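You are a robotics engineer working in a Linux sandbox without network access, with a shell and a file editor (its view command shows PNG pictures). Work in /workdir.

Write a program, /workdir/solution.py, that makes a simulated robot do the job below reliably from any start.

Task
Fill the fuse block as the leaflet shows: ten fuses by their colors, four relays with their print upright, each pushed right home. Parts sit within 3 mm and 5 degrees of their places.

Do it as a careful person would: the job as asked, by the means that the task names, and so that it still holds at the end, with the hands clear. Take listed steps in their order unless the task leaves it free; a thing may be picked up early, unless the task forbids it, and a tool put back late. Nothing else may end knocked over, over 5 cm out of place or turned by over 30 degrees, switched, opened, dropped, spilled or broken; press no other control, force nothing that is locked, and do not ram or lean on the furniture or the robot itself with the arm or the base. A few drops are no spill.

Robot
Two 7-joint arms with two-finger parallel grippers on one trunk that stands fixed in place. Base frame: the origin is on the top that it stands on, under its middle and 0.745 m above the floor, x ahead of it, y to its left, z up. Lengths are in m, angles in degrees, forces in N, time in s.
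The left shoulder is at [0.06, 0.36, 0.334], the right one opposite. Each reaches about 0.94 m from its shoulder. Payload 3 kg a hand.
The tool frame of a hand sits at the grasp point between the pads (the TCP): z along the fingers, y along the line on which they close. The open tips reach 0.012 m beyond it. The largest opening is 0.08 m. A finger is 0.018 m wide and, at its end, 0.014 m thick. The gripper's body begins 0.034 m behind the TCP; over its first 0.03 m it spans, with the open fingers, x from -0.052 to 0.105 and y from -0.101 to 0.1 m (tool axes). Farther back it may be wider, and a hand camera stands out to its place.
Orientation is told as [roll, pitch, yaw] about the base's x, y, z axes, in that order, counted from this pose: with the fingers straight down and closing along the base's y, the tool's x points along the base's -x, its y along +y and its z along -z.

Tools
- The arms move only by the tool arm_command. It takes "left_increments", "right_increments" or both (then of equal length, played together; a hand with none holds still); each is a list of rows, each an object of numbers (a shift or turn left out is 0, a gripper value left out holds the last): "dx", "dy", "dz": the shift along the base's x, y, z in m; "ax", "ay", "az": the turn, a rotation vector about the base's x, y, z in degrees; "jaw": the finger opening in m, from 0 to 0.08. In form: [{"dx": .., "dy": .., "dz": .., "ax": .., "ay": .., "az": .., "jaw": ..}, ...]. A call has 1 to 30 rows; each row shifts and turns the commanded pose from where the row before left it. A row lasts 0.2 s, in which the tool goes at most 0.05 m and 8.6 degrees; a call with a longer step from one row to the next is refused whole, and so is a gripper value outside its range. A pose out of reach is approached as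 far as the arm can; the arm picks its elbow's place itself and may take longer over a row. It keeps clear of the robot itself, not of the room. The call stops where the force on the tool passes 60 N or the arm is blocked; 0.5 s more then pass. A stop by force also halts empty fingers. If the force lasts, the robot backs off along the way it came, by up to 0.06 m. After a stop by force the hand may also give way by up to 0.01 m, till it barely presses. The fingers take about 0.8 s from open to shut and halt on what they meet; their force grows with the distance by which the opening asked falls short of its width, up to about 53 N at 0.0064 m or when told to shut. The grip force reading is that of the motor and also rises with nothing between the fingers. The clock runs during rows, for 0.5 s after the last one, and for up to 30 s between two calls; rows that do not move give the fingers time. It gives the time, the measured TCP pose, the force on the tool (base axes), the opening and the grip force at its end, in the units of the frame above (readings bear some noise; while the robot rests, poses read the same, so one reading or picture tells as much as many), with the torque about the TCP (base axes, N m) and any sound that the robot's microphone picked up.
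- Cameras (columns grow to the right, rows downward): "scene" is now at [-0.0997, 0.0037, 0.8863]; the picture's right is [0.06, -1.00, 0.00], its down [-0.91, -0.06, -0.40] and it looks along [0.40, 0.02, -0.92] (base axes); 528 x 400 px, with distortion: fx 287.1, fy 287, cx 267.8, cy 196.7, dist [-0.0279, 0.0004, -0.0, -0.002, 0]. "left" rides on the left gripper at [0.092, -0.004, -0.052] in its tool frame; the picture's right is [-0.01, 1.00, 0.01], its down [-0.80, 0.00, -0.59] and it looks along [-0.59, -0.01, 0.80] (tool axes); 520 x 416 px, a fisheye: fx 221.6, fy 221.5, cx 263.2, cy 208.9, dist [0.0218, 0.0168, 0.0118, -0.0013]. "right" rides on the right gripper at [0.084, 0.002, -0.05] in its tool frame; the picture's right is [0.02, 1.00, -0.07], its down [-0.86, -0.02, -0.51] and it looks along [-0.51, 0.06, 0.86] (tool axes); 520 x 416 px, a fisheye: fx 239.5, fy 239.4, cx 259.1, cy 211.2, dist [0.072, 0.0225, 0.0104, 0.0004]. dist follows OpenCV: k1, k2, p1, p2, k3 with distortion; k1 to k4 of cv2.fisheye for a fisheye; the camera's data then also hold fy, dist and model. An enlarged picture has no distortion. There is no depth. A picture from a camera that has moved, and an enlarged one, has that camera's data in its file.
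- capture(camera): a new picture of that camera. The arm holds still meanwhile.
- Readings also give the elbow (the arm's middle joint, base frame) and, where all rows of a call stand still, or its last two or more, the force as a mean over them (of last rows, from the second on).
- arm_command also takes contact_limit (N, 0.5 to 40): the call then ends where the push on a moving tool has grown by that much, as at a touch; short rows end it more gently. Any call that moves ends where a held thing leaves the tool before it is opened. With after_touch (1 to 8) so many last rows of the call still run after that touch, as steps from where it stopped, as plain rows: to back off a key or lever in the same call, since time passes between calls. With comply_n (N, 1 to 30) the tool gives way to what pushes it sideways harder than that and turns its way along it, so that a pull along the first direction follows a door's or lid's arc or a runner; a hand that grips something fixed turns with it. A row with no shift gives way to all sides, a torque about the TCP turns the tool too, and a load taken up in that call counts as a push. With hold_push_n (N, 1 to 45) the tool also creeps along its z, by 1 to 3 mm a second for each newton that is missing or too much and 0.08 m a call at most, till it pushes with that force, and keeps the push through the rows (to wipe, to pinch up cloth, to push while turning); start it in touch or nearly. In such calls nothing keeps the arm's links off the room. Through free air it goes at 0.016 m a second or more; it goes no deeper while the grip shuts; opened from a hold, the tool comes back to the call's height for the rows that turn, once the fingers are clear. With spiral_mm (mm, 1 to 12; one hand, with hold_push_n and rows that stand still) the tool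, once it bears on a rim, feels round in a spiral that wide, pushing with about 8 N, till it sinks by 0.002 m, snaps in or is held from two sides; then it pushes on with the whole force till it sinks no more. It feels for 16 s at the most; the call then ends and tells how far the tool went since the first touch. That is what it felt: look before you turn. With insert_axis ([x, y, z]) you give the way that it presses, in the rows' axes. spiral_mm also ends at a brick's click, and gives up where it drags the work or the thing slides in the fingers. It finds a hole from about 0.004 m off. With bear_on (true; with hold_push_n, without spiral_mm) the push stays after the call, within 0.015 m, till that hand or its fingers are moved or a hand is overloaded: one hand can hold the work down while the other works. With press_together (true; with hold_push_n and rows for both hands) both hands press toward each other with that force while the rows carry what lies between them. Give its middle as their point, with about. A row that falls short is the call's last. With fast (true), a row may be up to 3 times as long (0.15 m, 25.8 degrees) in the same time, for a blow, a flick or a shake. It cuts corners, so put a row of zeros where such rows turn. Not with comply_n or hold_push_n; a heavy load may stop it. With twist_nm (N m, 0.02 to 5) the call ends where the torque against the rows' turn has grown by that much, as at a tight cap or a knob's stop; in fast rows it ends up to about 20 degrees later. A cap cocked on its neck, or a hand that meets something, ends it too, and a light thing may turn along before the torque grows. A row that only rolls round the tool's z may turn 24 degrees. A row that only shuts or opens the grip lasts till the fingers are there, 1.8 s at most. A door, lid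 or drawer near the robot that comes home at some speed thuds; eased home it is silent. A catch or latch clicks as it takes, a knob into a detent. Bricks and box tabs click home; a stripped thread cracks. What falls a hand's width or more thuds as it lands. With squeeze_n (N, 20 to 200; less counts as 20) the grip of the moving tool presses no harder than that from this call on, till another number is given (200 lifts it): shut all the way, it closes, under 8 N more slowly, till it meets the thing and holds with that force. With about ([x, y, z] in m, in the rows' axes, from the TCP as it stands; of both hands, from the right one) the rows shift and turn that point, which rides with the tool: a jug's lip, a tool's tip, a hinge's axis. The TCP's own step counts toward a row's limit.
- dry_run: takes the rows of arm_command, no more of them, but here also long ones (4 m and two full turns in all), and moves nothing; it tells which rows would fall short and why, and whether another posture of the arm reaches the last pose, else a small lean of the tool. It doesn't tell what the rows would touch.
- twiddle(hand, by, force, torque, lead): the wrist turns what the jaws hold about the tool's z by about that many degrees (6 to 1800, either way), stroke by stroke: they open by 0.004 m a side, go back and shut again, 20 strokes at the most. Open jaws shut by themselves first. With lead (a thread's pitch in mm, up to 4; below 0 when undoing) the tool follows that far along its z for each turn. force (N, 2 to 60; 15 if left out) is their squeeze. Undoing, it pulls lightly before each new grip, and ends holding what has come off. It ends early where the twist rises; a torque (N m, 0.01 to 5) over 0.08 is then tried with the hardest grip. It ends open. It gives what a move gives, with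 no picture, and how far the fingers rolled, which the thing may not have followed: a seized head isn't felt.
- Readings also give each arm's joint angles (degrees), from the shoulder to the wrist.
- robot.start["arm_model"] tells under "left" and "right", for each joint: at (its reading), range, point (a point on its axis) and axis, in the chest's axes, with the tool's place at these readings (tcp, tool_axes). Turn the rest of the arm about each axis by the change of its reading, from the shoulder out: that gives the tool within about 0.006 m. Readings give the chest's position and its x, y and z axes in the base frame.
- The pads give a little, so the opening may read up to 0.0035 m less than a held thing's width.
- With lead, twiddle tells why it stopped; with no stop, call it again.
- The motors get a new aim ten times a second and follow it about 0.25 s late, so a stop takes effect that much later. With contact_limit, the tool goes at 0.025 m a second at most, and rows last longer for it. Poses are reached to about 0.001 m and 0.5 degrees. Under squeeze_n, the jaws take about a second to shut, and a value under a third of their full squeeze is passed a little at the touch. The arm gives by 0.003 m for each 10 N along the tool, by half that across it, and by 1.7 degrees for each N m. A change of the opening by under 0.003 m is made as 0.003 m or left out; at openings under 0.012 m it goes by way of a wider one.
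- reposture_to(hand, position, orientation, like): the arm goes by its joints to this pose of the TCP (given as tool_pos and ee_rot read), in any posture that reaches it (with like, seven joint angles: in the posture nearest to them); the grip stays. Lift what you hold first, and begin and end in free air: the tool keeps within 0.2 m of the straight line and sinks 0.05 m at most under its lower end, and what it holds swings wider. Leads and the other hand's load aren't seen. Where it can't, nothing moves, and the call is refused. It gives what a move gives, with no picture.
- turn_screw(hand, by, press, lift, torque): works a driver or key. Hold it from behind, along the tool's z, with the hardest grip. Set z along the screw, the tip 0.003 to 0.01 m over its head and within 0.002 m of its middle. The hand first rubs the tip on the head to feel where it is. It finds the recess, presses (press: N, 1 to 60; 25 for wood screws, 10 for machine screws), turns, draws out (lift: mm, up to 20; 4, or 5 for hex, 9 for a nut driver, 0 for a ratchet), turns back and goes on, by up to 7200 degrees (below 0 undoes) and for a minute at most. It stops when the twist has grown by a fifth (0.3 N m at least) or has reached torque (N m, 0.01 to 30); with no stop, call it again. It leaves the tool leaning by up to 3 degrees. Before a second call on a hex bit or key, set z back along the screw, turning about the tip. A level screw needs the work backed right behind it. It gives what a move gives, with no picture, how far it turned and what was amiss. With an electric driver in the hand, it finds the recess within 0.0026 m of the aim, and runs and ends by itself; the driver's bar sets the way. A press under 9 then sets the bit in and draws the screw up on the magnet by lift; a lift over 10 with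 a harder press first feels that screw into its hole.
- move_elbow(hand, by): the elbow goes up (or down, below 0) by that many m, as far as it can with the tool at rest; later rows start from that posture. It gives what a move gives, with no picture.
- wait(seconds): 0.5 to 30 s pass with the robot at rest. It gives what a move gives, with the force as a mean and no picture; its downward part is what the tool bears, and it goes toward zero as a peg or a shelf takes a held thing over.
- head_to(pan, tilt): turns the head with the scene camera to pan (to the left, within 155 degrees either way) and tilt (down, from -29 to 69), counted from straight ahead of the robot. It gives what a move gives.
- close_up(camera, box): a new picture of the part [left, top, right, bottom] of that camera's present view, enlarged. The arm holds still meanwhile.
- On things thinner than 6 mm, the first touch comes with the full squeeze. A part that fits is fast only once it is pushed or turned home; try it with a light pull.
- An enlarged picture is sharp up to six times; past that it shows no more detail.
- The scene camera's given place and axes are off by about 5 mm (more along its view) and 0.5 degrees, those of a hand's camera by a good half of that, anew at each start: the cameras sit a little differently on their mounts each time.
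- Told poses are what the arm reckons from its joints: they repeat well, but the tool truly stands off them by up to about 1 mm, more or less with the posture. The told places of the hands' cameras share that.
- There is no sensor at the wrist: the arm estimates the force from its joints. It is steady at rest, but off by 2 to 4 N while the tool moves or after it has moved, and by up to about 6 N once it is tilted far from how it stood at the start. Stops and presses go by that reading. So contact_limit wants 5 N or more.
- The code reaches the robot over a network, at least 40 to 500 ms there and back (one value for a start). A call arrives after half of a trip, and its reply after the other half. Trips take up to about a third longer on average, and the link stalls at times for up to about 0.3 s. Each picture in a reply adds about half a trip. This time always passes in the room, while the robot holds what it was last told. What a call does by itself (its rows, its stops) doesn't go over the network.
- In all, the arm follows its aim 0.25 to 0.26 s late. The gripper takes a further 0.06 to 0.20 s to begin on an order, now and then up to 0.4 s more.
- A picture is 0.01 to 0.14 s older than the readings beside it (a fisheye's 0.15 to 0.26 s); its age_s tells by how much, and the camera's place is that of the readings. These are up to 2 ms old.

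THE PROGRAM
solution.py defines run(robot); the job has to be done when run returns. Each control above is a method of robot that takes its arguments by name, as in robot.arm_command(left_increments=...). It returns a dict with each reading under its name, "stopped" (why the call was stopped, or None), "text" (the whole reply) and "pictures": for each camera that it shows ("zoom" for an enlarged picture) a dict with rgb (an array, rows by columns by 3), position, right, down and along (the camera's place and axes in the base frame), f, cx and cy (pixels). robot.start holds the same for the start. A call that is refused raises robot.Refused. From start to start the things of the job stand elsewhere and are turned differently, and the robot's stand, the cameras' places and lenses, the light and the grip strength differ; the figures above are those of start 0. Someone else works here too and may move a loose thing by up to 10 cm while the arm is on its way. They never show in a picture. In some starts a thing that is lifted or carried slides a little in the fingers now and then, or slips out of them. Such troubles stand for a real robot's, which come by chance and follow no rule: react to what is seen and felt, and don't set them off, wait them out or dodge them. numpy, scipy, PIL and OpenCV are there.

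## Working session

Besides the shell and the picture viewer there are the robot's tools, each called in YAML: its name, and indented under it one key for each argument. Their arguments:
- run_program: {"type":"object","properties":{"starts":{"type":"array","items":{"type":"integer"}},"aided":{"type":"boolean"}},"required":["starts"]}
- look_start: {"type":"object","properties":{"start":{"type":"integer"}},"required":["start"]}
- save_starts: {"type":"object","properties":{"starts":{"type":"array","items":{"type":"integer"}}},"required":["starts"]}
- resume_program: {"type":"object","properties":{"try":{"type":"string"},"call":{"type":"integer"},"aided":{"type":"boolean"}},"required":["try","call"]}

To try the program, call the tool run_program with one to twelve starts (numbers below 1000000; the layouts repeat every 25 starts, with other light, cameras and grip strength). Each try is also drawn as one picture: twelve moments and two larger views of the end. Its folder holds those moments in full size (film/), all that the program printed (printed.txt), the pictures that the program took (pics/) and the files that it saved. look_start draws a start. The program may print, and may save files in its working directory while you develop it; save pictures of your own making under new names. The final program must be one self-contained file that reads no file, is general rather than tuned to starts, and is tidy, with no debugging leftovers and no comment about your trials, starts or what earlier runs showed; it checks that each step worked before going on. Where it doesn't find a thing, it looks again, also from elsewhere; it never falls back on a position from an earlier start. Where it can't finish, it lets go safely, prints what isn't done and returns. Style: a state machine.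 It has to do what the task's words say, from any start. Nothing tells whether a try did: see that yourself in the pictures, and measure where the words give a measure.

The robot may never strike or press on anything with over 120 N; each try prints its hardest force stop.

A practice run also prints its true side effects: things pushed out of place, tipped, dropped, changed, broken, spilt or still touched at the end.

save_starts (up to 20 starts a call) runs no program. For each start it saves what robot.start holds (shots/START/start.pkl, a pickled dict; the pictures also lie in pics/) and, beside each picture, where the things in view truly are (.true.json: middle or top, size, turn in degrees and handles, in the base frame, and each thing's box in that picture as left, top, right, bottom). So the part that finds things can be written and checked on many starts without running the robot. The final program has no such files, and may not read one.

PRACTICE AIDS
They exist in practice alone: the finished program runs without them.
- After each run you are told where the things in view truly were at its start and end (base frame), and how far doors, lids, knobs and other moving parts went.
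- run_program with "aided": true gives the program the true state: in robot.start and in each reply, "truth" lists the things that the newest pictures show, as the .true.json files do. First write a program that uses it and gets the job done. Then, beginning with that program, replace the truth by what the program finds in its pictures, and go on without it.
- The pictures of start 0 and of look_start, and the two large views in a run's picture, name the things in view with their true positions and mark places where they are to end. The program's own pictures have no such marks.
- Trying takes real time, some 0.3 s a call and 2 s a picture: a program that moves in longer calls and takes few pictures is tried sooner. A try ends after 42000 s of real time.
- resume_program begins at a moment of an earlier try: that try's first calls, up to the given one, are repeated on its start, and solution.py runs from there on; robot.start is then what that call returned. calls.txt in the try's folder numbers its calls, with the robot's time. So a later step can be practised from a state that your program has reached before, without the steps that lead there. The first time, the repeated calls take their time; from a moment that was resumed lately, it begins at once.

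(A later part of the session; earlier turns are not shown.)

run_program:
  starts: [1003,1004,1005,1010,1014,1015,1016,1018,1019,1020,1023,1024]

```text
start 1003: the program ran to its end; ended at 2187 s after 1261 calls; force stops 1, the hardest at 67 N; side effects: none; picture: runs/036_start1003/film.png
truly, at the start (base frame, m): maxi fuse middle [0.108, -0.004, -0.005], turned -68.0 degrees; maxi fuse middle [0.177, 0.133, -0.005], turned 96.0 degrees; maxi fuse middle [0.2, -0.058, -0.005], turned -122.0 degrees; maxi fuse middle [0.195, 0.055, -0.005], turned -8.0 degrees; maxi fuse middle [0.26, 0.008, -0.005], turned 126.0 degrees; maxi fuse middle [0.42, 0.043, -0.005], turned -27.0 degrees; maxi fuse middle [0.34, 0.101, 0.013], turned -1.0 degrees; maxi fuse middle [0.34, 0.077, 0.013], turned 179.0 degrees; maxi fuse middle [0.34, 0.125, 0.013], turned -4.0 degrees; maxi fuse middle [0.36, 0.007, -0.005], turned 177.0 degrees; cube relay middle [0.18, -0.232, 0.005], turned 77.0 degrees; cube relay middle [0.185, -0.319, 0.005], turned -101.0 degrees; cube relay middle [0.432, -0.284, 0.005], turned 111.0 degrees; cube relay middle [0.395, -0.395, 0.005], turned -67.0 degrees; leaflet middle [0.614, -0.086, 0.127], turned -83.0 degrees; leaflet middle [0.641, 0.487, 0.127], turned -91.0 degrees
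truly, at the end (base frame, m): maxi fuse middle [0.298, -0.054, 0.034], turned 179.0 degrees; maxi fuse middle [0.296, -0.117, 0.035], turned 179.0 degrees; maxi fuse middle [0.295, -0.202, 0.035], turned 179.0 degrees; maxi fuse middle [0.296, -0.159, 0.034], turned 179.0 degrees; maxi fuse middle [0.297, -0.096, 0.034], turned 179.0 degrees; maxi fuse middle [0.296, -0.181, 0.034], turned 179.0 degrees; maxi fuse middle [0.298, -0.032, 0.034], turned -1.0 degrees; maxi fuse middle [0.296, -0.138, 0.035], turned 179.0 degrees; maxi fuse middle [0.295, -0.223, 0.034], turned -1.0 degrees; maxi fuse middle [0.297, -0.075, 0.034], turned 179.0 degrees; cube relay middle [0.352, -0.156, 0.037], turned 0.0 degrees; cube relay middle [0.351, -0.209, 0.037], turned -1.0 degrees; cube relay middle [0.354, -0.048, 0.037], turned -1.0 degrees; cube relay middle [0.353, -0.102, 0.037], turned -1.0 degrees; scrap dish middle [0.318, 0.711, 0.006], turned -96.0 degrees; water outlet middle [0.449, 0.504, 0.015], turned -50.0 degrees
PICK: the relay has left the fingers
Done: all fuses and relays are right home.

start 1004: the program ran to its end; ended at 1896 s after 1118 calls; force stops 0; side effects: none; picture: runs/036_start1004/film.png
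truly, at the start (base frame, m): maxi fuse middle [0.166, 0.147, -0.004], turned -129.0 degrees; maxi fuse middle [0.11, 0.088, -0.004], turned -166.0 degrees; maxi fuse middle [0.079, 0.075, -0.004], turned -177.0 degrees; maxi fuse middle [0.322, 0.113, 0.015], turned -169.0 degrees; maxi fuse middle [0.145, -0.059, -0.004], turned 7.0 degrees; maxi fuse middle [0.38, 0.23, -0.004], turned 116.0 degrees; maxi fuse middle [0.4, 0.203, -0.004], turned -78.0 degrees; maxi fuse middle [0.433, 0.153, -0.004], turned -179.0 degrees; maxi fuse middle [0.256, 0.1, 0.015], turned -169.0 degrees; maxi fuse middle [0.327, 0.088, 0.015], turned 6.0 degrees; cube relay middle [0.181, -0.218, 0.006], turned 125.0 degrees; cube relay middle [0.226, -0.341, 0.018], turned -3.0 degrees; cube relay middle [0.347, -0.253, 0.006], turned -130.0 degrees; cube relay middle [0.381, -0.352, 0.006], turned -54.0 degrees; leaflet middle [0.514, -0.088, 0.121], turned -85.0 degrees; outlet nut middle [0.387, 0.294, -0.003], turned -104.0 degrees
truly, at the end (base frame, m): maxi fuse middle [0.273, -0.074, 0.038], turned -176.0 degrees; maxi fuse middle [0.268, -0.006, 0.038], turned -176.0 degrees; maxi fuse middle [0.28, -0.164, 0.038], turned -176.0 degrees; maxi fuse middle [0.277, -0.119, 0.038], turned -176.0 degrees; maxi fuse middle [0.272, -0.051, 0.038], turned 4.0 degrees; maxi fuse middle [0.267, 0.016, 0.038], turned -176.0 degrees; maxi fuse middle [0.278, -0.141, 0.038], turned -176.0 degrees; maxi fuse middle [0.275, -0.096, 0.038], turned -176.0 degrees; maxi fuse middle [0.27, -0.029, 0.038], turned -176.0 degrees; maxi fuse middle [0.281, -0.186, 0.038], turned 4.0 degrees; cube relay middle [0.335, -0.109, 0.04], turned 4.0 degrees; cube relay middle [0.339, -0.167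, 0.04], turned 4.0 degrees; cube relay middle [0.327, 0.005, 0.04], turned 4.0 degrees; cube relay middle [0.331, -0.052, 0.04], turned 4.0 degrees; water outlet middle [0.37, 0.516, 0.016], turned -133.0 degrees; carrier gasket middle [0.347, 0.679, -0.004], turned -34.0 degrees
PICK: the relay has left the fingers
PICK: the fuse has left the fingers
Done: all fuses and relays are right home.

start 1005: the program ran to its end; ended at 1512 s after 1027 calls; force stops 1, the hardest at 60 N; side effects: none; picture: runs/036_start1005/film.png
truly, at the start (base frame, m): maxi fuse middle [0.155, 0.138, 0.02], turned -143.0 degrees; maxi fuse middle [0.324, 0.181, 0.002], turned -107.0 degrees; maxi fuse middle [0.179, 0.097, 0.02], turned -148.0 degrees; maxi fuse middle [0.36, 0.105, 0.002], turned -33.0 degrees; maxi fuse middle [0.168, 0.035, 0.002], turned 22.0 degrees; maxi fuse middle [0.391, 0.318, 0.002], turned -60.0 degrees; maxi fuse middle [0.496, 0.217, 0.002], turned 60.0 degrees; maxi fuse middle [0.232, 0.13, 0.02], turned 37.0 degrees; maxi fuse middle [0.382, 0.221, 0.002], turned -88.0 degrees; maxi fuse middle [0.388, 0.174, 0.002], turned -78.0 degrees; cube relay middle [0.267, -0.251, 0.011], turned -69.0 degrees; cube relay middle [0.193, -0.245, 0.011], turned 126.0 degrees; cube relay middle [0.445, -0.275, 0.011], turned 79.0 degrees; cube relay middle [0.379, -0.284, 0.022], turned -5.0 degrees; leaflet middle [0.597, -0.08, 0.14], turned -89.0 degrees; outlet nut middle [0.47, 0.408, 0.004], turned -39.0 degrees
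truly, at the end (base frame, m): maxi fuse middle [0.313, -0.043, 0.052], turned -175.0 degrees; maxi fuse middle [0.306, 0.022, 0.04], turned -175.0 degrees; maxi fuse middle [0.319, -0.123, 0.041], turned -175.0 degrees; maxi fuse middle [0.31, -0.019, 0.041], turned 5.0 degrees; maxi fuse middle [0.316, -0.081, 0.042], turned 5.0 degrees; maxi fuse middle [0.318, -0.102, 0.04], turned -175.0 degrees; maxi fuse middle [0.304, 0.043, 0.041], turned 5.0 degrees; maxi fuse middle [0.314, -0.061, 0.04], turned 5.0 degrees; maxi fuse middle [0.321, -0.143, 0.04], turned -175.0 degrees; maxi fuse middle [0.308, 0.002, 0.041], turned -175.0 degrees; cube relay middle [0.37, -0.072, 0.044], turned 5.0 degrees; cube relay middle [0.375, -0.124, 0.044], turned 5.0 degrees; cube relay middle [0.36, 0.034, 0.043], turned 5.0 degrees; cube relay middle [0.366, -0.019, 0.044], turned 5.0 degrees; water outlet middle [0.398, 0.625, 0.022], turned -75.0 degrees; leaflet middle [0.589, 0.598, 0.14], turned -85.0 degrees
Done: all fuses and relays are right home.

start 1010: the program ran to its end; ended at 2438 s after 1164 calls; force stops 0; side effects: none; picture: runs/036_start1010/film.png
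truly, at the start (base frame, m): maxi fuse middle [0.233, 0.224, -0.005], turned 148.0 degrees; maxi fuse middle [0.308, 0.143, 0.012], turned 177.0 degrees; maxi fuse middle [0.309, 0.119, 0.012], turned -3.0 degrees; maxi fuse middle [0.307, 0.166, 0.012], turned 3.0 degrees; maxi fuse middle [0.272, -0.036, -0.005], turned 158.0 degrees; maxi fuse middle [0.458, 0.231, -0.005], turned -3.0 degrees; maxi fuse middle [0.434, 0.179, -0.005], turned -5.0 degrees; maxi fuse middle [0.454, 0.121, -0.005], turned -9.0 degrees; maxi fuse middle [0.465, 0.055, -0.005], turned -113.0 degrees; maxi fuse middle [0.369, 0.062, -0.005], turned 70.0 degrees; cube relay middle [0.193, -0.188, 0.015], turned 100.0 degrees; cube relay middle [0.246, -0.323, 0.004], turned 113.0 degrees; cube relay middle [0.377, -0.308, 0.004], turned 43.0 degrees; cube relay middle [0.433, -0.353, 0.004], turned -101.0 degrees; leaflet middle [0.623, -0.028, 0.122], turned -84.0 degrees; leaflet middle [0.671, 0.54, 0.122], turned -91.0 degrees
truly, at the end (base frame, m): maxi fuse middle [0.329, -0.065, 0.033], turned 179.0 degrees; maxi fuse middle [0.329, -0.004, 0.032], turned 179.0 degrees; maxi fuse middle [0.327, -0.147, 0.033], turned -1.0 degrees; maxi fuse middle [0.328, -0.106, 0.032], turned -1.0 degrees; maxi fuse middle [0.329, -0.045, 0.033], turned 179.0 degrees; maxi fuse middle [0.33, 0.017, 0.033], turned 179.0 degrees; maxi fuse middle [0.328, -0.126, 0.032], turned 179.0 degrees; maxi fuse middle [0.328, -0.086, 0.032], turned 179.0 degrees; maxi fuse middle [0.327, -0.167, 0.033], turned 179.0 degrees; maxi fuse middle [0.329, -0.024, 0.034], turned 179.0 degrees; cube relay middle [0.382, -0.102, 0.035], turned -1.0 degrees; cube relay middle [0.381, -0.154, 0.035], turned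 -1.0 degrees; cube relay middle [0.383, 0.002, 0.035], turned 0.0 degrees; cube relay middle [0.383, -0.05, 0.035], turned -1.0 degrees; water outlet middle [0.471, 0.58, 0.015], turned -63.0 degrees; scrap dish middle [0.321, 0.772, 0.006], turned -117.0 degrees
LAY: the left arm would fall short
Done: all fuses and relays are right home.

start 1014: the program ran to its end; ended at 1432 s after 911 calls; force stops 1, the hardest at 118 N; side effects: none; picture: runs/036_start1014/film.png
truly, at the start (base frame, m): maxi fuse middle [0.159, 0.116, 0.018], turned -165.0 degrees; maxi fuse middle [0.171, 0.237, 0.0], turned 92.0 degrees; maxi fuse middle [0.235, 0.085, 0.018], turned -165.0 degrees; maxi fuse middle [0.146, 0.165, 0.018], turned 10.0 degrees; maxi fuse middle [0.205, -0.088, 0.0], turned 173.0 degrees; maxi fuse middle [0.312, 0.133, 0.0], turned 172.0 degrees; maxi fuse middle [0.308, 0.264, 0.0], turned 156.0 degrees; maxi fuse middle [0.323, 0.196, 0.0], turned 81.0 degrees; maxi fuse middle [0.4, 0.08, 0.0], turned 150.0 degrees; maxi fuse middle [0.165, 0.092, 0.018], turned 15.0 degrees; cube relay middle [0.123, -0.136, 0.009], turned 20.0 degrees; cube relay middle [0.246, -0.318, 0.009], turned 45.0 degrees; cube relay middle [0.452, -0.201, 0.009], turned 153.0 degrees; cube relay middle [0.468, -0.332, 0.009], turned -131.0 degrees; leaflet middle [0.575, 0.034, 0.127], turned -83.0 degrees; outlet nut middle [0.364, 0.316, 0.001], turned -44.0 degrees
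truly, at the end (base frame, m): maxi fuse middle [0.282, -0.005, 0.04], turned -174.0 degrees; maxi fuse middle [0.299, -0.158, 0.041], turned -174.0 degrees; maxi fuse middle [0.289, -0.071, 0.041], turned -174.0 degrees; maxi fuse middle [0.286, -0.051, 0.052], turned 8.0 degrees; maxi fuse middle [0.294, -0.114, 0.04], turned -174.0 degrees; maxi fuse middle [0.296, -0.136, 0.041], turned -174.0 degrees; maxi fuse middle [0.28, 0.017, 0.041], turned -174.0 degrees; maxi fuse middle [0.292, -0.092, 0.041], turned -174.0 degrees; maxi fuse middle [0.301, -0.18, 0.041], turned -174.0 degrees; maxi fuse middle [0.285, -0.027, 0.041], turned 6.0 degrees; cube relay middle [0.351, -0.103, 0.043], turned 6.0 degrees; cube relay middle [0.339, 0.008, 0.043], turned 6.0 degrees; cube relay middle [0.357, -0.159, 0.043], turned 6.0 degrees; cube relay middle [0.345, -0.047, 0.043], turned 6.0 degrees; water outlet middle [0.389, 0.584, 0.02], turned -27.0 degrees; leaflet middle [0.557, 0.571, 0.127], turned -84.0 degrees
Done: all fuses and relays are right home.

start 1015: the program ran to its end; ended at 1785 s after 1091 calls; force stops 0; side effects: none; picture: runs/036_start1015/film.png
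truly, at the start (base frame, m): maxi fuse middle [0.37, 0.197, -0.001], turned -88.0 degrees; maxi fuse middle [0.32, 0.144, 0.017], turned 175.0 degrees; maxi fuse middle [0.318, 0.119, 0.017], turned 175.0 degrees; maxi fuse middle [0.144, -0.068, -0.001], turned -52.0 degrees; maxi fuse middle [0.209, 0.075, -0.001], turned -76.0 degrees; maxi fuse middle [0.387, 0.163, 0.017], turned 175.0 degrees; maxi fuse middle [0.466, 0.14, -0.001], turned -159.0 degrees; maxi fuse middle [0.464, -0.037, -0.001], turned -116.0 degrees; maxi fuse middle [0.448, 0.025, -0.001], turned 68.0 degrees; maxi fuse middle [0.376, 0.034, -0.001], turned 76.0 degrees; cube relay middle [0.189, -0.201, 0.009], turned 112.0 degrees; cube relay middle [0.199, -0.385, 0.009], turned -148.0 degrees; cube relay middle [0.481, -0.321, 0.009], turned 157.0 degrees; cube relay middle [0.434, -0.381, 0.009], turned 136.0 degrees; leaflet middle [0.617, -0.036, 0.12], turned -90.0 degrees; outlet nut middle [0.566, 0.349, 0.001], turned -121.0 degrees
truly, at the end (base frame, m): maxi fuse middle [0.307, -0.178, 0.039], turned 175.0 degrees; maxi fuse middle [0.32, -0.025, 0.039], turned 175.0 degrees; maxi fuse middle [0.315, -0.091, 0.039], turned 175.0 degrees; maxi fuse middle [0.311, -0.134, 0.039], turned 175.0 degrees; maxi fuse middle [0.317, -0.069, 0.039], turned 175.0 degrees; maxi fuse middle [0.323, -0.003, 0.039], turned 175.0 degrees; maxi fuse middle [0.309, -0.156, 0.039], turned 175.0 degrees; maxi fuse middle [0.313, -0.112, 0.039], turned 175.0 degrees; maxi fuse middle [0.319, -0.047, 0.039], turned 175.0 degrees; maxi fuse middle [0.305, -0.199, 0.04], turned 175.0 degrees; cube relay middle [0.369, -0.134, 0.042], turned -5.0 degrees; cube relay middle [0.379, -0.023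, 0.042], turned -5.0 degrees; cube relay middle [0.364, -0.19, 0.042], turned -5.0 degrees; cube relay middle [0.374, -0.079, 0.042], turned -5.0 degrees; scrap dish middle [0.35, 0.729, 0.01], turned -108.0 degrees; new thermostat middle [0.302, 0.354, 0.028], turned -102.0 degrees
Done: all fuses and relays are right home.

start 1016: the program ran to its end; ended at 2042 s after 1070 calls; force stops 0; side effects: none; picture: runs/036_start1016/film.png
truly, at the start (base frame, m): maxi fuse middle [0.338, 0.238, 0.001], turned -111.0 degrees; maxi fuse middle [0.124, 0.126, 0.001], turned 8.0 degrees; maxi fuse middle [0.343, 0.1, 0.019], turned -174.0 degrees; maxi fuse middle [0.143, 0.008, 0.001], turned 40.0 degrees; maxi fuse middle [0.328, 0.038, 0.001], turned -109.0 degrees; maxi fuse middle [0.276, 0.114, 0.019], turned -173.0 degrees; maxi fuse middle [0.455, 0.161, 0.001], turned 118.0 degrees; maxi fuse middle [0.331, 0.171, 0.019], turned 6.0 degrees; maxi fuse middle [0.339, 0.124, 0.019], turned -171.0 degrees; maxi fuse middle [0.456, -0.027, 0.001], turned 74.0 degrees; cube relay middle [0.182, -0.259, 0.01], turned 112.0 degrees; cube relay middle [0.21, -0.395, 0.01], turned -133.0 degrees; cube relay middle [0.489, -0.313, 0.01], turned 161.0 degrees; cube relay middle [0.424, -0.344, 0.01], turned 116.0 degrees; leaflet middle [0.623, -0.12, 0.125], turned -88.0 degrees; outlet nut middle [0.46, 0.291, 0.002], turned -37.0 degrees
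truly, at the end (base frame, m): maxi fuse middle [0.306, -0.027, 0.04], turned -177.0 degrees; maxi fuse middle [0.315, -0.176, 0.04], turned -177.0 degrees; maxi fuse middle [0.31, -0.091, 0.04], turned -177.0 degrees; maxi fuse middle [0.312, -0.133, 0.04], turned -177.0 degrees; maxi fuse middle [0.309, -0.07, 0.041], turned -177.0 degrees; maxi fuse middle [0.305, -0.006, 0.04], turned 3.0 degrees; maxi fuse middle [0.313, -0.154, 0.04], turned -177.0 degrees; maxi fuse middle [0.311, -0.112, 0.04], turned 3.0 degrees; maxi fuse middle [0.307, -0.049, 0.04], turned -177.0 degrees; maxi fuse middle [0.316, -0.197, 0.04], turned -177.0 degrees; cube relay middle [0.368, -0.125, 0.043], turned 3.0 degrees; cube relay middle [0.361, -0.017, 0.043], turned 3.0 degrees; cube relay middle [0.371, -0.179, 0.043], turned 3.0 degrees; cube relay middle [0.365, -0.071, 0.043], turned 3.0 degrees; scrap dish middle [0.255, 0.733, 0.012], turned -102.0 degrees; carrier gasket middle [0.385, 0.7, 0.001], turned -34.0 degrees
LAY: something lies where the part was to go
PICK: the fuse has left the fingers
Done: all fuses and relays are right home.

start 1018: the program ran to its end; ended at 1607 s after 982 calls; force stops 0; side effects: none; picture: runs/036_start1018/film.png
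truly, at the start (base frame, m): maxi fuse middle [0.205, 0.06, 0.018], turned 43.0 degrees; maxi fuse middle [0.237, 0.125, 0.018], turned 47.0 degrees; maxi fuse middle [0.171, 0.098, 0.018], turned 43.0 degrees; maxi fuse middle [0.153, 0.117, 0.018], turned 43.0 degrees; maxi fuse middle [0.196, -0.006, -0.001], turned 163.0 degrees; maxi fuse middle [0.365, 0.139, -0.001], turned -30.0 degrees; maxi fuse middle [0.446, -0.003, -0.001], turned -118.0 degrees; maxi fuse middle [0.254, 0.106, 0.018], turned -132.0 degrees; maxi fuse middle [0.188, 0.079, 0.018], turned -137.0 degrees; maxi fuse middle [0.384, 0.034, -0.001], turned 163.0 degrees; cube relay middle [0.234, -0.323, 0.021], turned -81.0 degrees; cube relay middle [0.191, -0.425, 0.009], turned -8.0 degrees; cube relay middle [0.496, -0.346, 0.009], turned 62.0 degrees; cube relay middle [0.392, -0.368, 0.009], turned -170.0 degrees; leaflet middle [0.611, -0.062, 0.126], turned -90.0 degrees; outlet nut middle [0.469, 0.242, 0.0], turned -105.0 degrees
truly, at the end (base frame, m): maxi fuse middle [0.297, -0.125, 0.04], turned 3.0 degrees; maxi fuse middle [0.302, -0.215, 0.04], turned -177.0 degrees; maxi fuse middle [0.294, -0.058, 0.04], turned 3.0 degrees; maxi fuse middle [0.299, -0.17, 0.04], turned 3.0 degrees; maxi fuse middle [0.296, -0.103, 0.04], turned 3.0 degrees; maxi fuse middle [0.293, -0.035, 0.041], turned 3.0 degrees; maxi fuse middle [0.3, -0.192, 0.04], turned -177.0 degrees; maxi fuse middle [0.299, -0.147, 0.04], turned -177.0 degrees; maxi fuse middle [0.295, -0.08, 0.04], turned -177.0 degrees; maxi fuse middle [0.303, -0.237, 0.04], turned 3.0 degrees; cube relay middle [0.358, -0.162, 0.043], turned 3.0 degrees; cube relay middle [0.361, -0.219, 0.043], turned 2.0 degrees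; cube relay middle [0.353, -0.048, 0.043], turned 3.0 degrees; cube relay middle [0.356, -0.105, 0.043], turned 3.0 degrees; scrap dish middle [0.251, 0.695, 0.01], turned -75.0 degrees; carrier gasket middle [0.42, 0.731, -0.002], turned -131.0 degrees
Done: all fuses and relays are right home.

start 1019: the program ran to its end; ended at 1826 s after 1111 calls; force stops 0; side effects: none; picture: runs/036_start1019/film.png
truly, at the start (base frame, m): maxi fuse middle [0.141, 0.119, -0.004], turned 44.0 degrees; maxi fuse middle [0.315, 0.132, 0.013], turned 18.0 degrees; maxi fuse middle [0.265, 0.073, 0.013], turned -168.0 degrees; maxi fuse middle [0.183, -0.049, -0.004], turned 7.0 degrees; maxi fuse middle [0.322, -0.012, -0.004], turned 118.0 degrees; maxi fuse middle [0.325, 0.086, 0.013], turned -168.0 degrees; maxi fuse middle [0.42, 0.12, -0.004], turned -70.0 degrees; maxi fuse middle [0.26, 0.096, 0.013], turned 12.0 degrees; maxi fuse middle [0.401, 0.027, -0.004], turned 170.0 degrees; maxi fuse middle [0.335, 0.041, 0.013], turned -163.0 degrees; cube relay middle [0.248, -0.229, 0.005], turned -73.0 degrees; cube relay middle [0.227, -0.442, 0.005], turned -142.0 degrees; cube relay middle [0.417, -0.294, 0.005], turned -102.0 degrees; cube relay middle [0.369, -0.471, 0.005], turned -179.0 degrees; leaflet middle [0.584, -0.142, 0.115], turned -72.0 degrees; relay holder middle [0.353, -0.37, 0.001], turned -95.0 degrees
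truly, at the end (base frame, m): maxi fuse middle [0.307, -0.079, 0.034], turned -173.0 degrees; maxi fuse middle [0.314, -0.14, 0.034], turned 7.0 degrees; maxi fuse middle [0.324, -0.221, 0.034], turned -173.0 degrees; maxi fuse middle [0.312, -0.119, 0.034], turned 7.0 degrees; maxi fuse middle [0.319, -0.18, 0.034], turned -173.0 degrees; maxi fuse middle [0.322, -0.201, 0.034], turned -173.0 degrees; maxi fuse middle [0.304, -0.058, 0.034], turned -173.0 degrees; maxi fuse middle [0.317, -0.16, 0.034], turned 7.0 degrees; maxi fuse middle [0.327, -0.241, 0.034], turned -173.0 degrees; maxi fuse middle [0.31, -0.099, 0.034], turned -173.0 degrees; cube relay middle [0.372, -0.169, 0.037], turned 7.0 degrees; cube relay middle [0.36, -0.066, 0.037], turned 7.0 degrees; cube relay middle [0.379, -0.221, 0.037], turned 6.0 degrees; cube relay middle [0.366, -0.118, 0.037], turned 6.0 degrees; carrier gasket middle [0.394, 0.711, -0.004], turned -97.0 degrees; water outlet middle [0.394, 0.46, 0.016], turned -125.0 degrees
PICK: the relay has left the fingers
HAND_OVER: the fuse has slid in the fingers
HAND_OVER: the fuse has slid in the fingers
Done: all fuses and relays are right home.

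start 1020: the program ran to its end; ended at 2100 s after 1181 calls; force stops 0; side effects: none; picture: runs/036_start1020/film.png
truly, at the start (base frame, m): maxi fuse middle [0.297, 0.072, 0.012], turned 173.0 degrees; maxi fuse middle [0.182, -0.016, -0.005], turned 98.0 degrees; maxi fuse middle [0.291, 0.024, 0.012], turned 173.0 degrees; maxi fuse middle [0.289, 0.0, 0.012], turned 173.0 degrees; maxi fuse middle [0.134, -0.159, -0.005], turned 107.0 degrees; maxi fuse middle [0.483, 0.036, -0.005], turned 19.0 degrees; maxi fuse middle [0.347, 0.142, -0.005], turned 67.0 degrees; maxi fuse middle [0.432, 0.04, -0.005], turned -1.0 degrees; maxi fuse middle [0.4, -0.05, -0.005], turned 64.0 degrees; maxi fuse middle [0.416, -0.085, -0.002], turned 33.0 degrees; cube relay middle [0.216, -0.25, 0.004], turned -149.0 degrees; cube relay middle [0.207, -0.426, 0.004], turned -106.0 degrees; cube relay middle [0.404, -0.371, 0.004], turned -9.0 degrees; cube relay middle [0.382, -0.454, 0.004], turned 74.0 degrees; leaflet middle [0.567, -0.274, 0.115], turned -100.0 degrees; relay holder middle [0.303, -0.424, -0.001], turned -95.0 degrees
truly, at the end (base frame, m): maxi fuse middle [0.301, -0.126, 0.034], turned 179.0 degrees; maxi fuse middle [0.297, -0.277, 0.035], turned 179.0 degrees; maxi fuse middle [0.299, -0.19, 0.034], turned 179.0 degrees; maxi fuse middle [0.299, -0.169, 0.035], turned 179.0 degrees; maxi fuse middle [0.298, -0.234, 0.034], turned 179.0 degrees; maxi fuse middle [0.301, -0.104, 0.034], turned -1.0 degrees; maxi fuse middle [0.298, -0.255, 0.034], turned 179.0 degrees; maxi fuse middle [0.298, -0.212, 0.035], turned 179.0 degrees; maxi fuse middle [0.3, -0.147, 0.034], turned 179.0 degrees; maxi fuse middle [0.297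, -0.298, 0.035], turned 179.0 degrees; cube relay middle [0.355, -0.23, 0.037], turned -1.0 degrees; cube relay middle [0.358, -0.121, 0.037], turned -1.0 degrees; cube relay middle [0.354, -0.285, 0.037], turned -1.0 degrees; cube relay middle [0.356, -0.175, 0.037], turned -1.0 degrees; scrap dish middle [0.311, 0.65, 0.006], turned -94.0 degrees; relay holder middle [0.303, -0.424, -0.001], turned -95.0 degrees
Done: all fuses and relays are right home.

start 1023: the program ran to its end; ended at 1496 s after 1021 calls; force stops 0; side effects: none; picture: runs/036_start1023/film.png
truly, at the start (base frame, m): maxi fuse middle [0.242, 0.148, -0.005], turned 33.0 degrees; maxi fuse middle [0.13, 0.057, -0.005], turned -111.0 degrees; maxi fuse middle [0.212, 0.001, -0.005], turned 40.0 degrees; maxi fuse middle [0.363, -0.028, 0.013], turned -3.0 degrees; maxi fuse middle [0.233, -0.156, -0.005], turned 58.0 degrees; maxi fuse middle [0.301, 0.0, 0.013], turned 176.0 degrees; maxi fuse middle [0.402, 0.154, -0.005], turned 58.0 degrees; maxi fuse middle [0.483, -0.013, -0.005], turned 179.0 degrees; maxi fuse middle [0.365, -0.004, 0.013], turned 176.0 degrees; maxi fuse middle [0.37, 0.068, 0.013], turned 176.0 degrees; cube relay middle [0.292, -0.345, 0.004], turned 112.0 degrees; cube relay middle [0.28, -0.454, 0.016], turned 161.0 degrees; cube relay middle [0.448, -0.388, 0.004], turned -159.0 degrees; cube relay middle [0.503, -0.418, 0.004], turned -89.0 degrees; rusty thermostat middle [0.404, 0.236, 0.024], turned -109.0 degrees; outlet nut middle [0.487, 0.169, -0.004], turned -83.0 degrees
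truly, at the end (base frame, m): maxi fuse middle [0.306, -0.181, 0.034], turned 178.0 degrees; maxi fuse middle [0.302, -0.266, 0.034], turned 178.0 degrees; maxi fuse middle [0.309, -0.118, 0.034], turned -2.0 degrees; maxi fuse middle [0.304, -0.224, 0.034], turned -2.0 degrees; maxi fuse middle [0.307, -0.16, 0.034], turned -2.0 degrees; maxi fuse middle [0.309, -0.096, 0.034], turned 178.0 degrees; maxi fuse middle [0.303, -0.245, 0.035], turned 178.0 degrees; maxi fuse middle [0.305, -0.202, 0.034], turned 178.0 degrees; maxi fuse middle [0.308, -0.139, 0.034], turned 178.0 degrees; maxi fuse middle [0.301, -0.287, 0.034], turned 178.0 degrees; cube relay middle [0.36, -0.221, 0.037], turned -3.0 degrees; cube relay middle [0.365, -0.113, 0.037], turned -2.0 degrees; cube relay middle [0.358, -0.275, 0.037], turned -3.0 degrees; cube relay middle [0.362, -0.167, 0.037], turned -2.0 degrees; scrap dish middle [0.333, 0.638, 0.007], turned -41.0 degrees; relay holder middle [0.316, -0.44, 0.0], turned -110.0 degrees
Done: all fuses and relays are right home.

start 1024: the program ran to its end; ended at 1471 s after 979 calls; force stops 2, the hardest at 115 N; side effects: none; picture: runs/036_start1024/film.png
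truly, at the start (base frame, m): maxi fuse middle [0.264, 0.048, 0.001], turned -166.0 degrees; maxi fuse middle [0.196, 0.241, 0.001], turned -8.0 degrees; maxi fuse middle [0.337, 0.12, 0.018], turned 180.0 degrees; maxi fuse middle [0.169, 0.023, 0.001], turned -46.0 degrees; maxi fuse middle [0.401, 0.144, 0.018], turned 180.0 degrees; maxi fuse middle [0.318, 0.251, 0.001], turned 120.0 degrees; maxi fuse middle [0.4, 0.12, 0.018], turned 175.0 degrees; maxi fuse middle [0.4, 0.096, 0.018], turned -177.0 degrees; maxi fuse middle [0.337, 0.073, 0.018], turned 0.0 degrees; maxi fuse middle [0.444, 0.021, 0.001], turned -170.0 degrees; cube relay middle [0.208, -0.305, 0.021], turned -39.0 degrees; cube relay middle [0.201, -0.356, 0.021], turned 123.0 degrees; cube relay middle [0.437, -0.251, 0.01], turned 55.0 degrees; cube relay middle [0.331, -0.283, 0.01], turned 19.0 degrees; outlet nut middle [0.532, 0.361, 0.002], turned -92.0 degrees; outlet nut middle [0.471, 0.348, 0.002], turned -141.0 degrees
truly, at the end (base frame, m): maxi fuse middle [0.315, -0.097, 0.04], turned 178.0 degrees; maxi fuse middle [0.312, -0.181, 0.041], turned 178.0 degrees; maxi fuse middle [0.318, -0.034, 0.039], turned 178.0 degrees; maxi fuse middle [0.314, -0.139, 0.04], turned -2.0 degrees; maxi fuse middle [0.316, -0.076, 0.039], turned 178.0 degrees; maxi fuse middle [0.313, -0.16, 0.04], turned 178.0 degrees; maxi fuse middle [0.318, -0.012, 0.04], turned 178.0 degrees; maxi fuse middle [0.315, -0.118, 0.04], turned 178.0 degrees; maxi fuse middle [0.317, -0.055, 0.04], turned -2.0 degrees; maxi fuse middle [0.312, -0.202, 0.04], turned 178.0 degrees; cube relay middle [0.369, -0.136, 0.042], turned -2.0 degrees; cube relay middle [0.367, -0.19, 0.042], turned -2.0 degrees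; cube relay middle [0.373, -0.029, 0.042], turned -2.0 degrees; cube relay middle [0.371, -0.082, 0.042], turned -2.0 degrees; scrap dish middle [0.309, 0.684, 0.012], turned -56.0 degrees; water outlet middle [0.483, 0.53, 0.021], turned -100.0 degrees
Done: all fuses and relays are right home.
```

```bash
cd /workdir; ls runs | tail -20; wc -l dev/src/*
```

```text
035_start207
035_start208
035_start213
035_start221
035_start222
035_start226
035_start227
035_start231
036_start1003
036_start1004
036_start1005
036_start1010
036_start1014
036_start1015
036_start1016
036_start1018
036_start1019
036_start1020
036_start1023
036_start1024
    81 dev/src/a_geom.py
   172 dev/src/b_arm.py
    60 dev/src/c_cam.py
   275 dev/src/d_rig.py
   201 dev/src/e_block.py
   215 dev/src/f_parts.py
   146 dev/src/g_scene.py
   438 dev/src/h_plan.py
   165 dev/src/i_eyes.py
   428 dev/src/j_job.py
  2181 total
```

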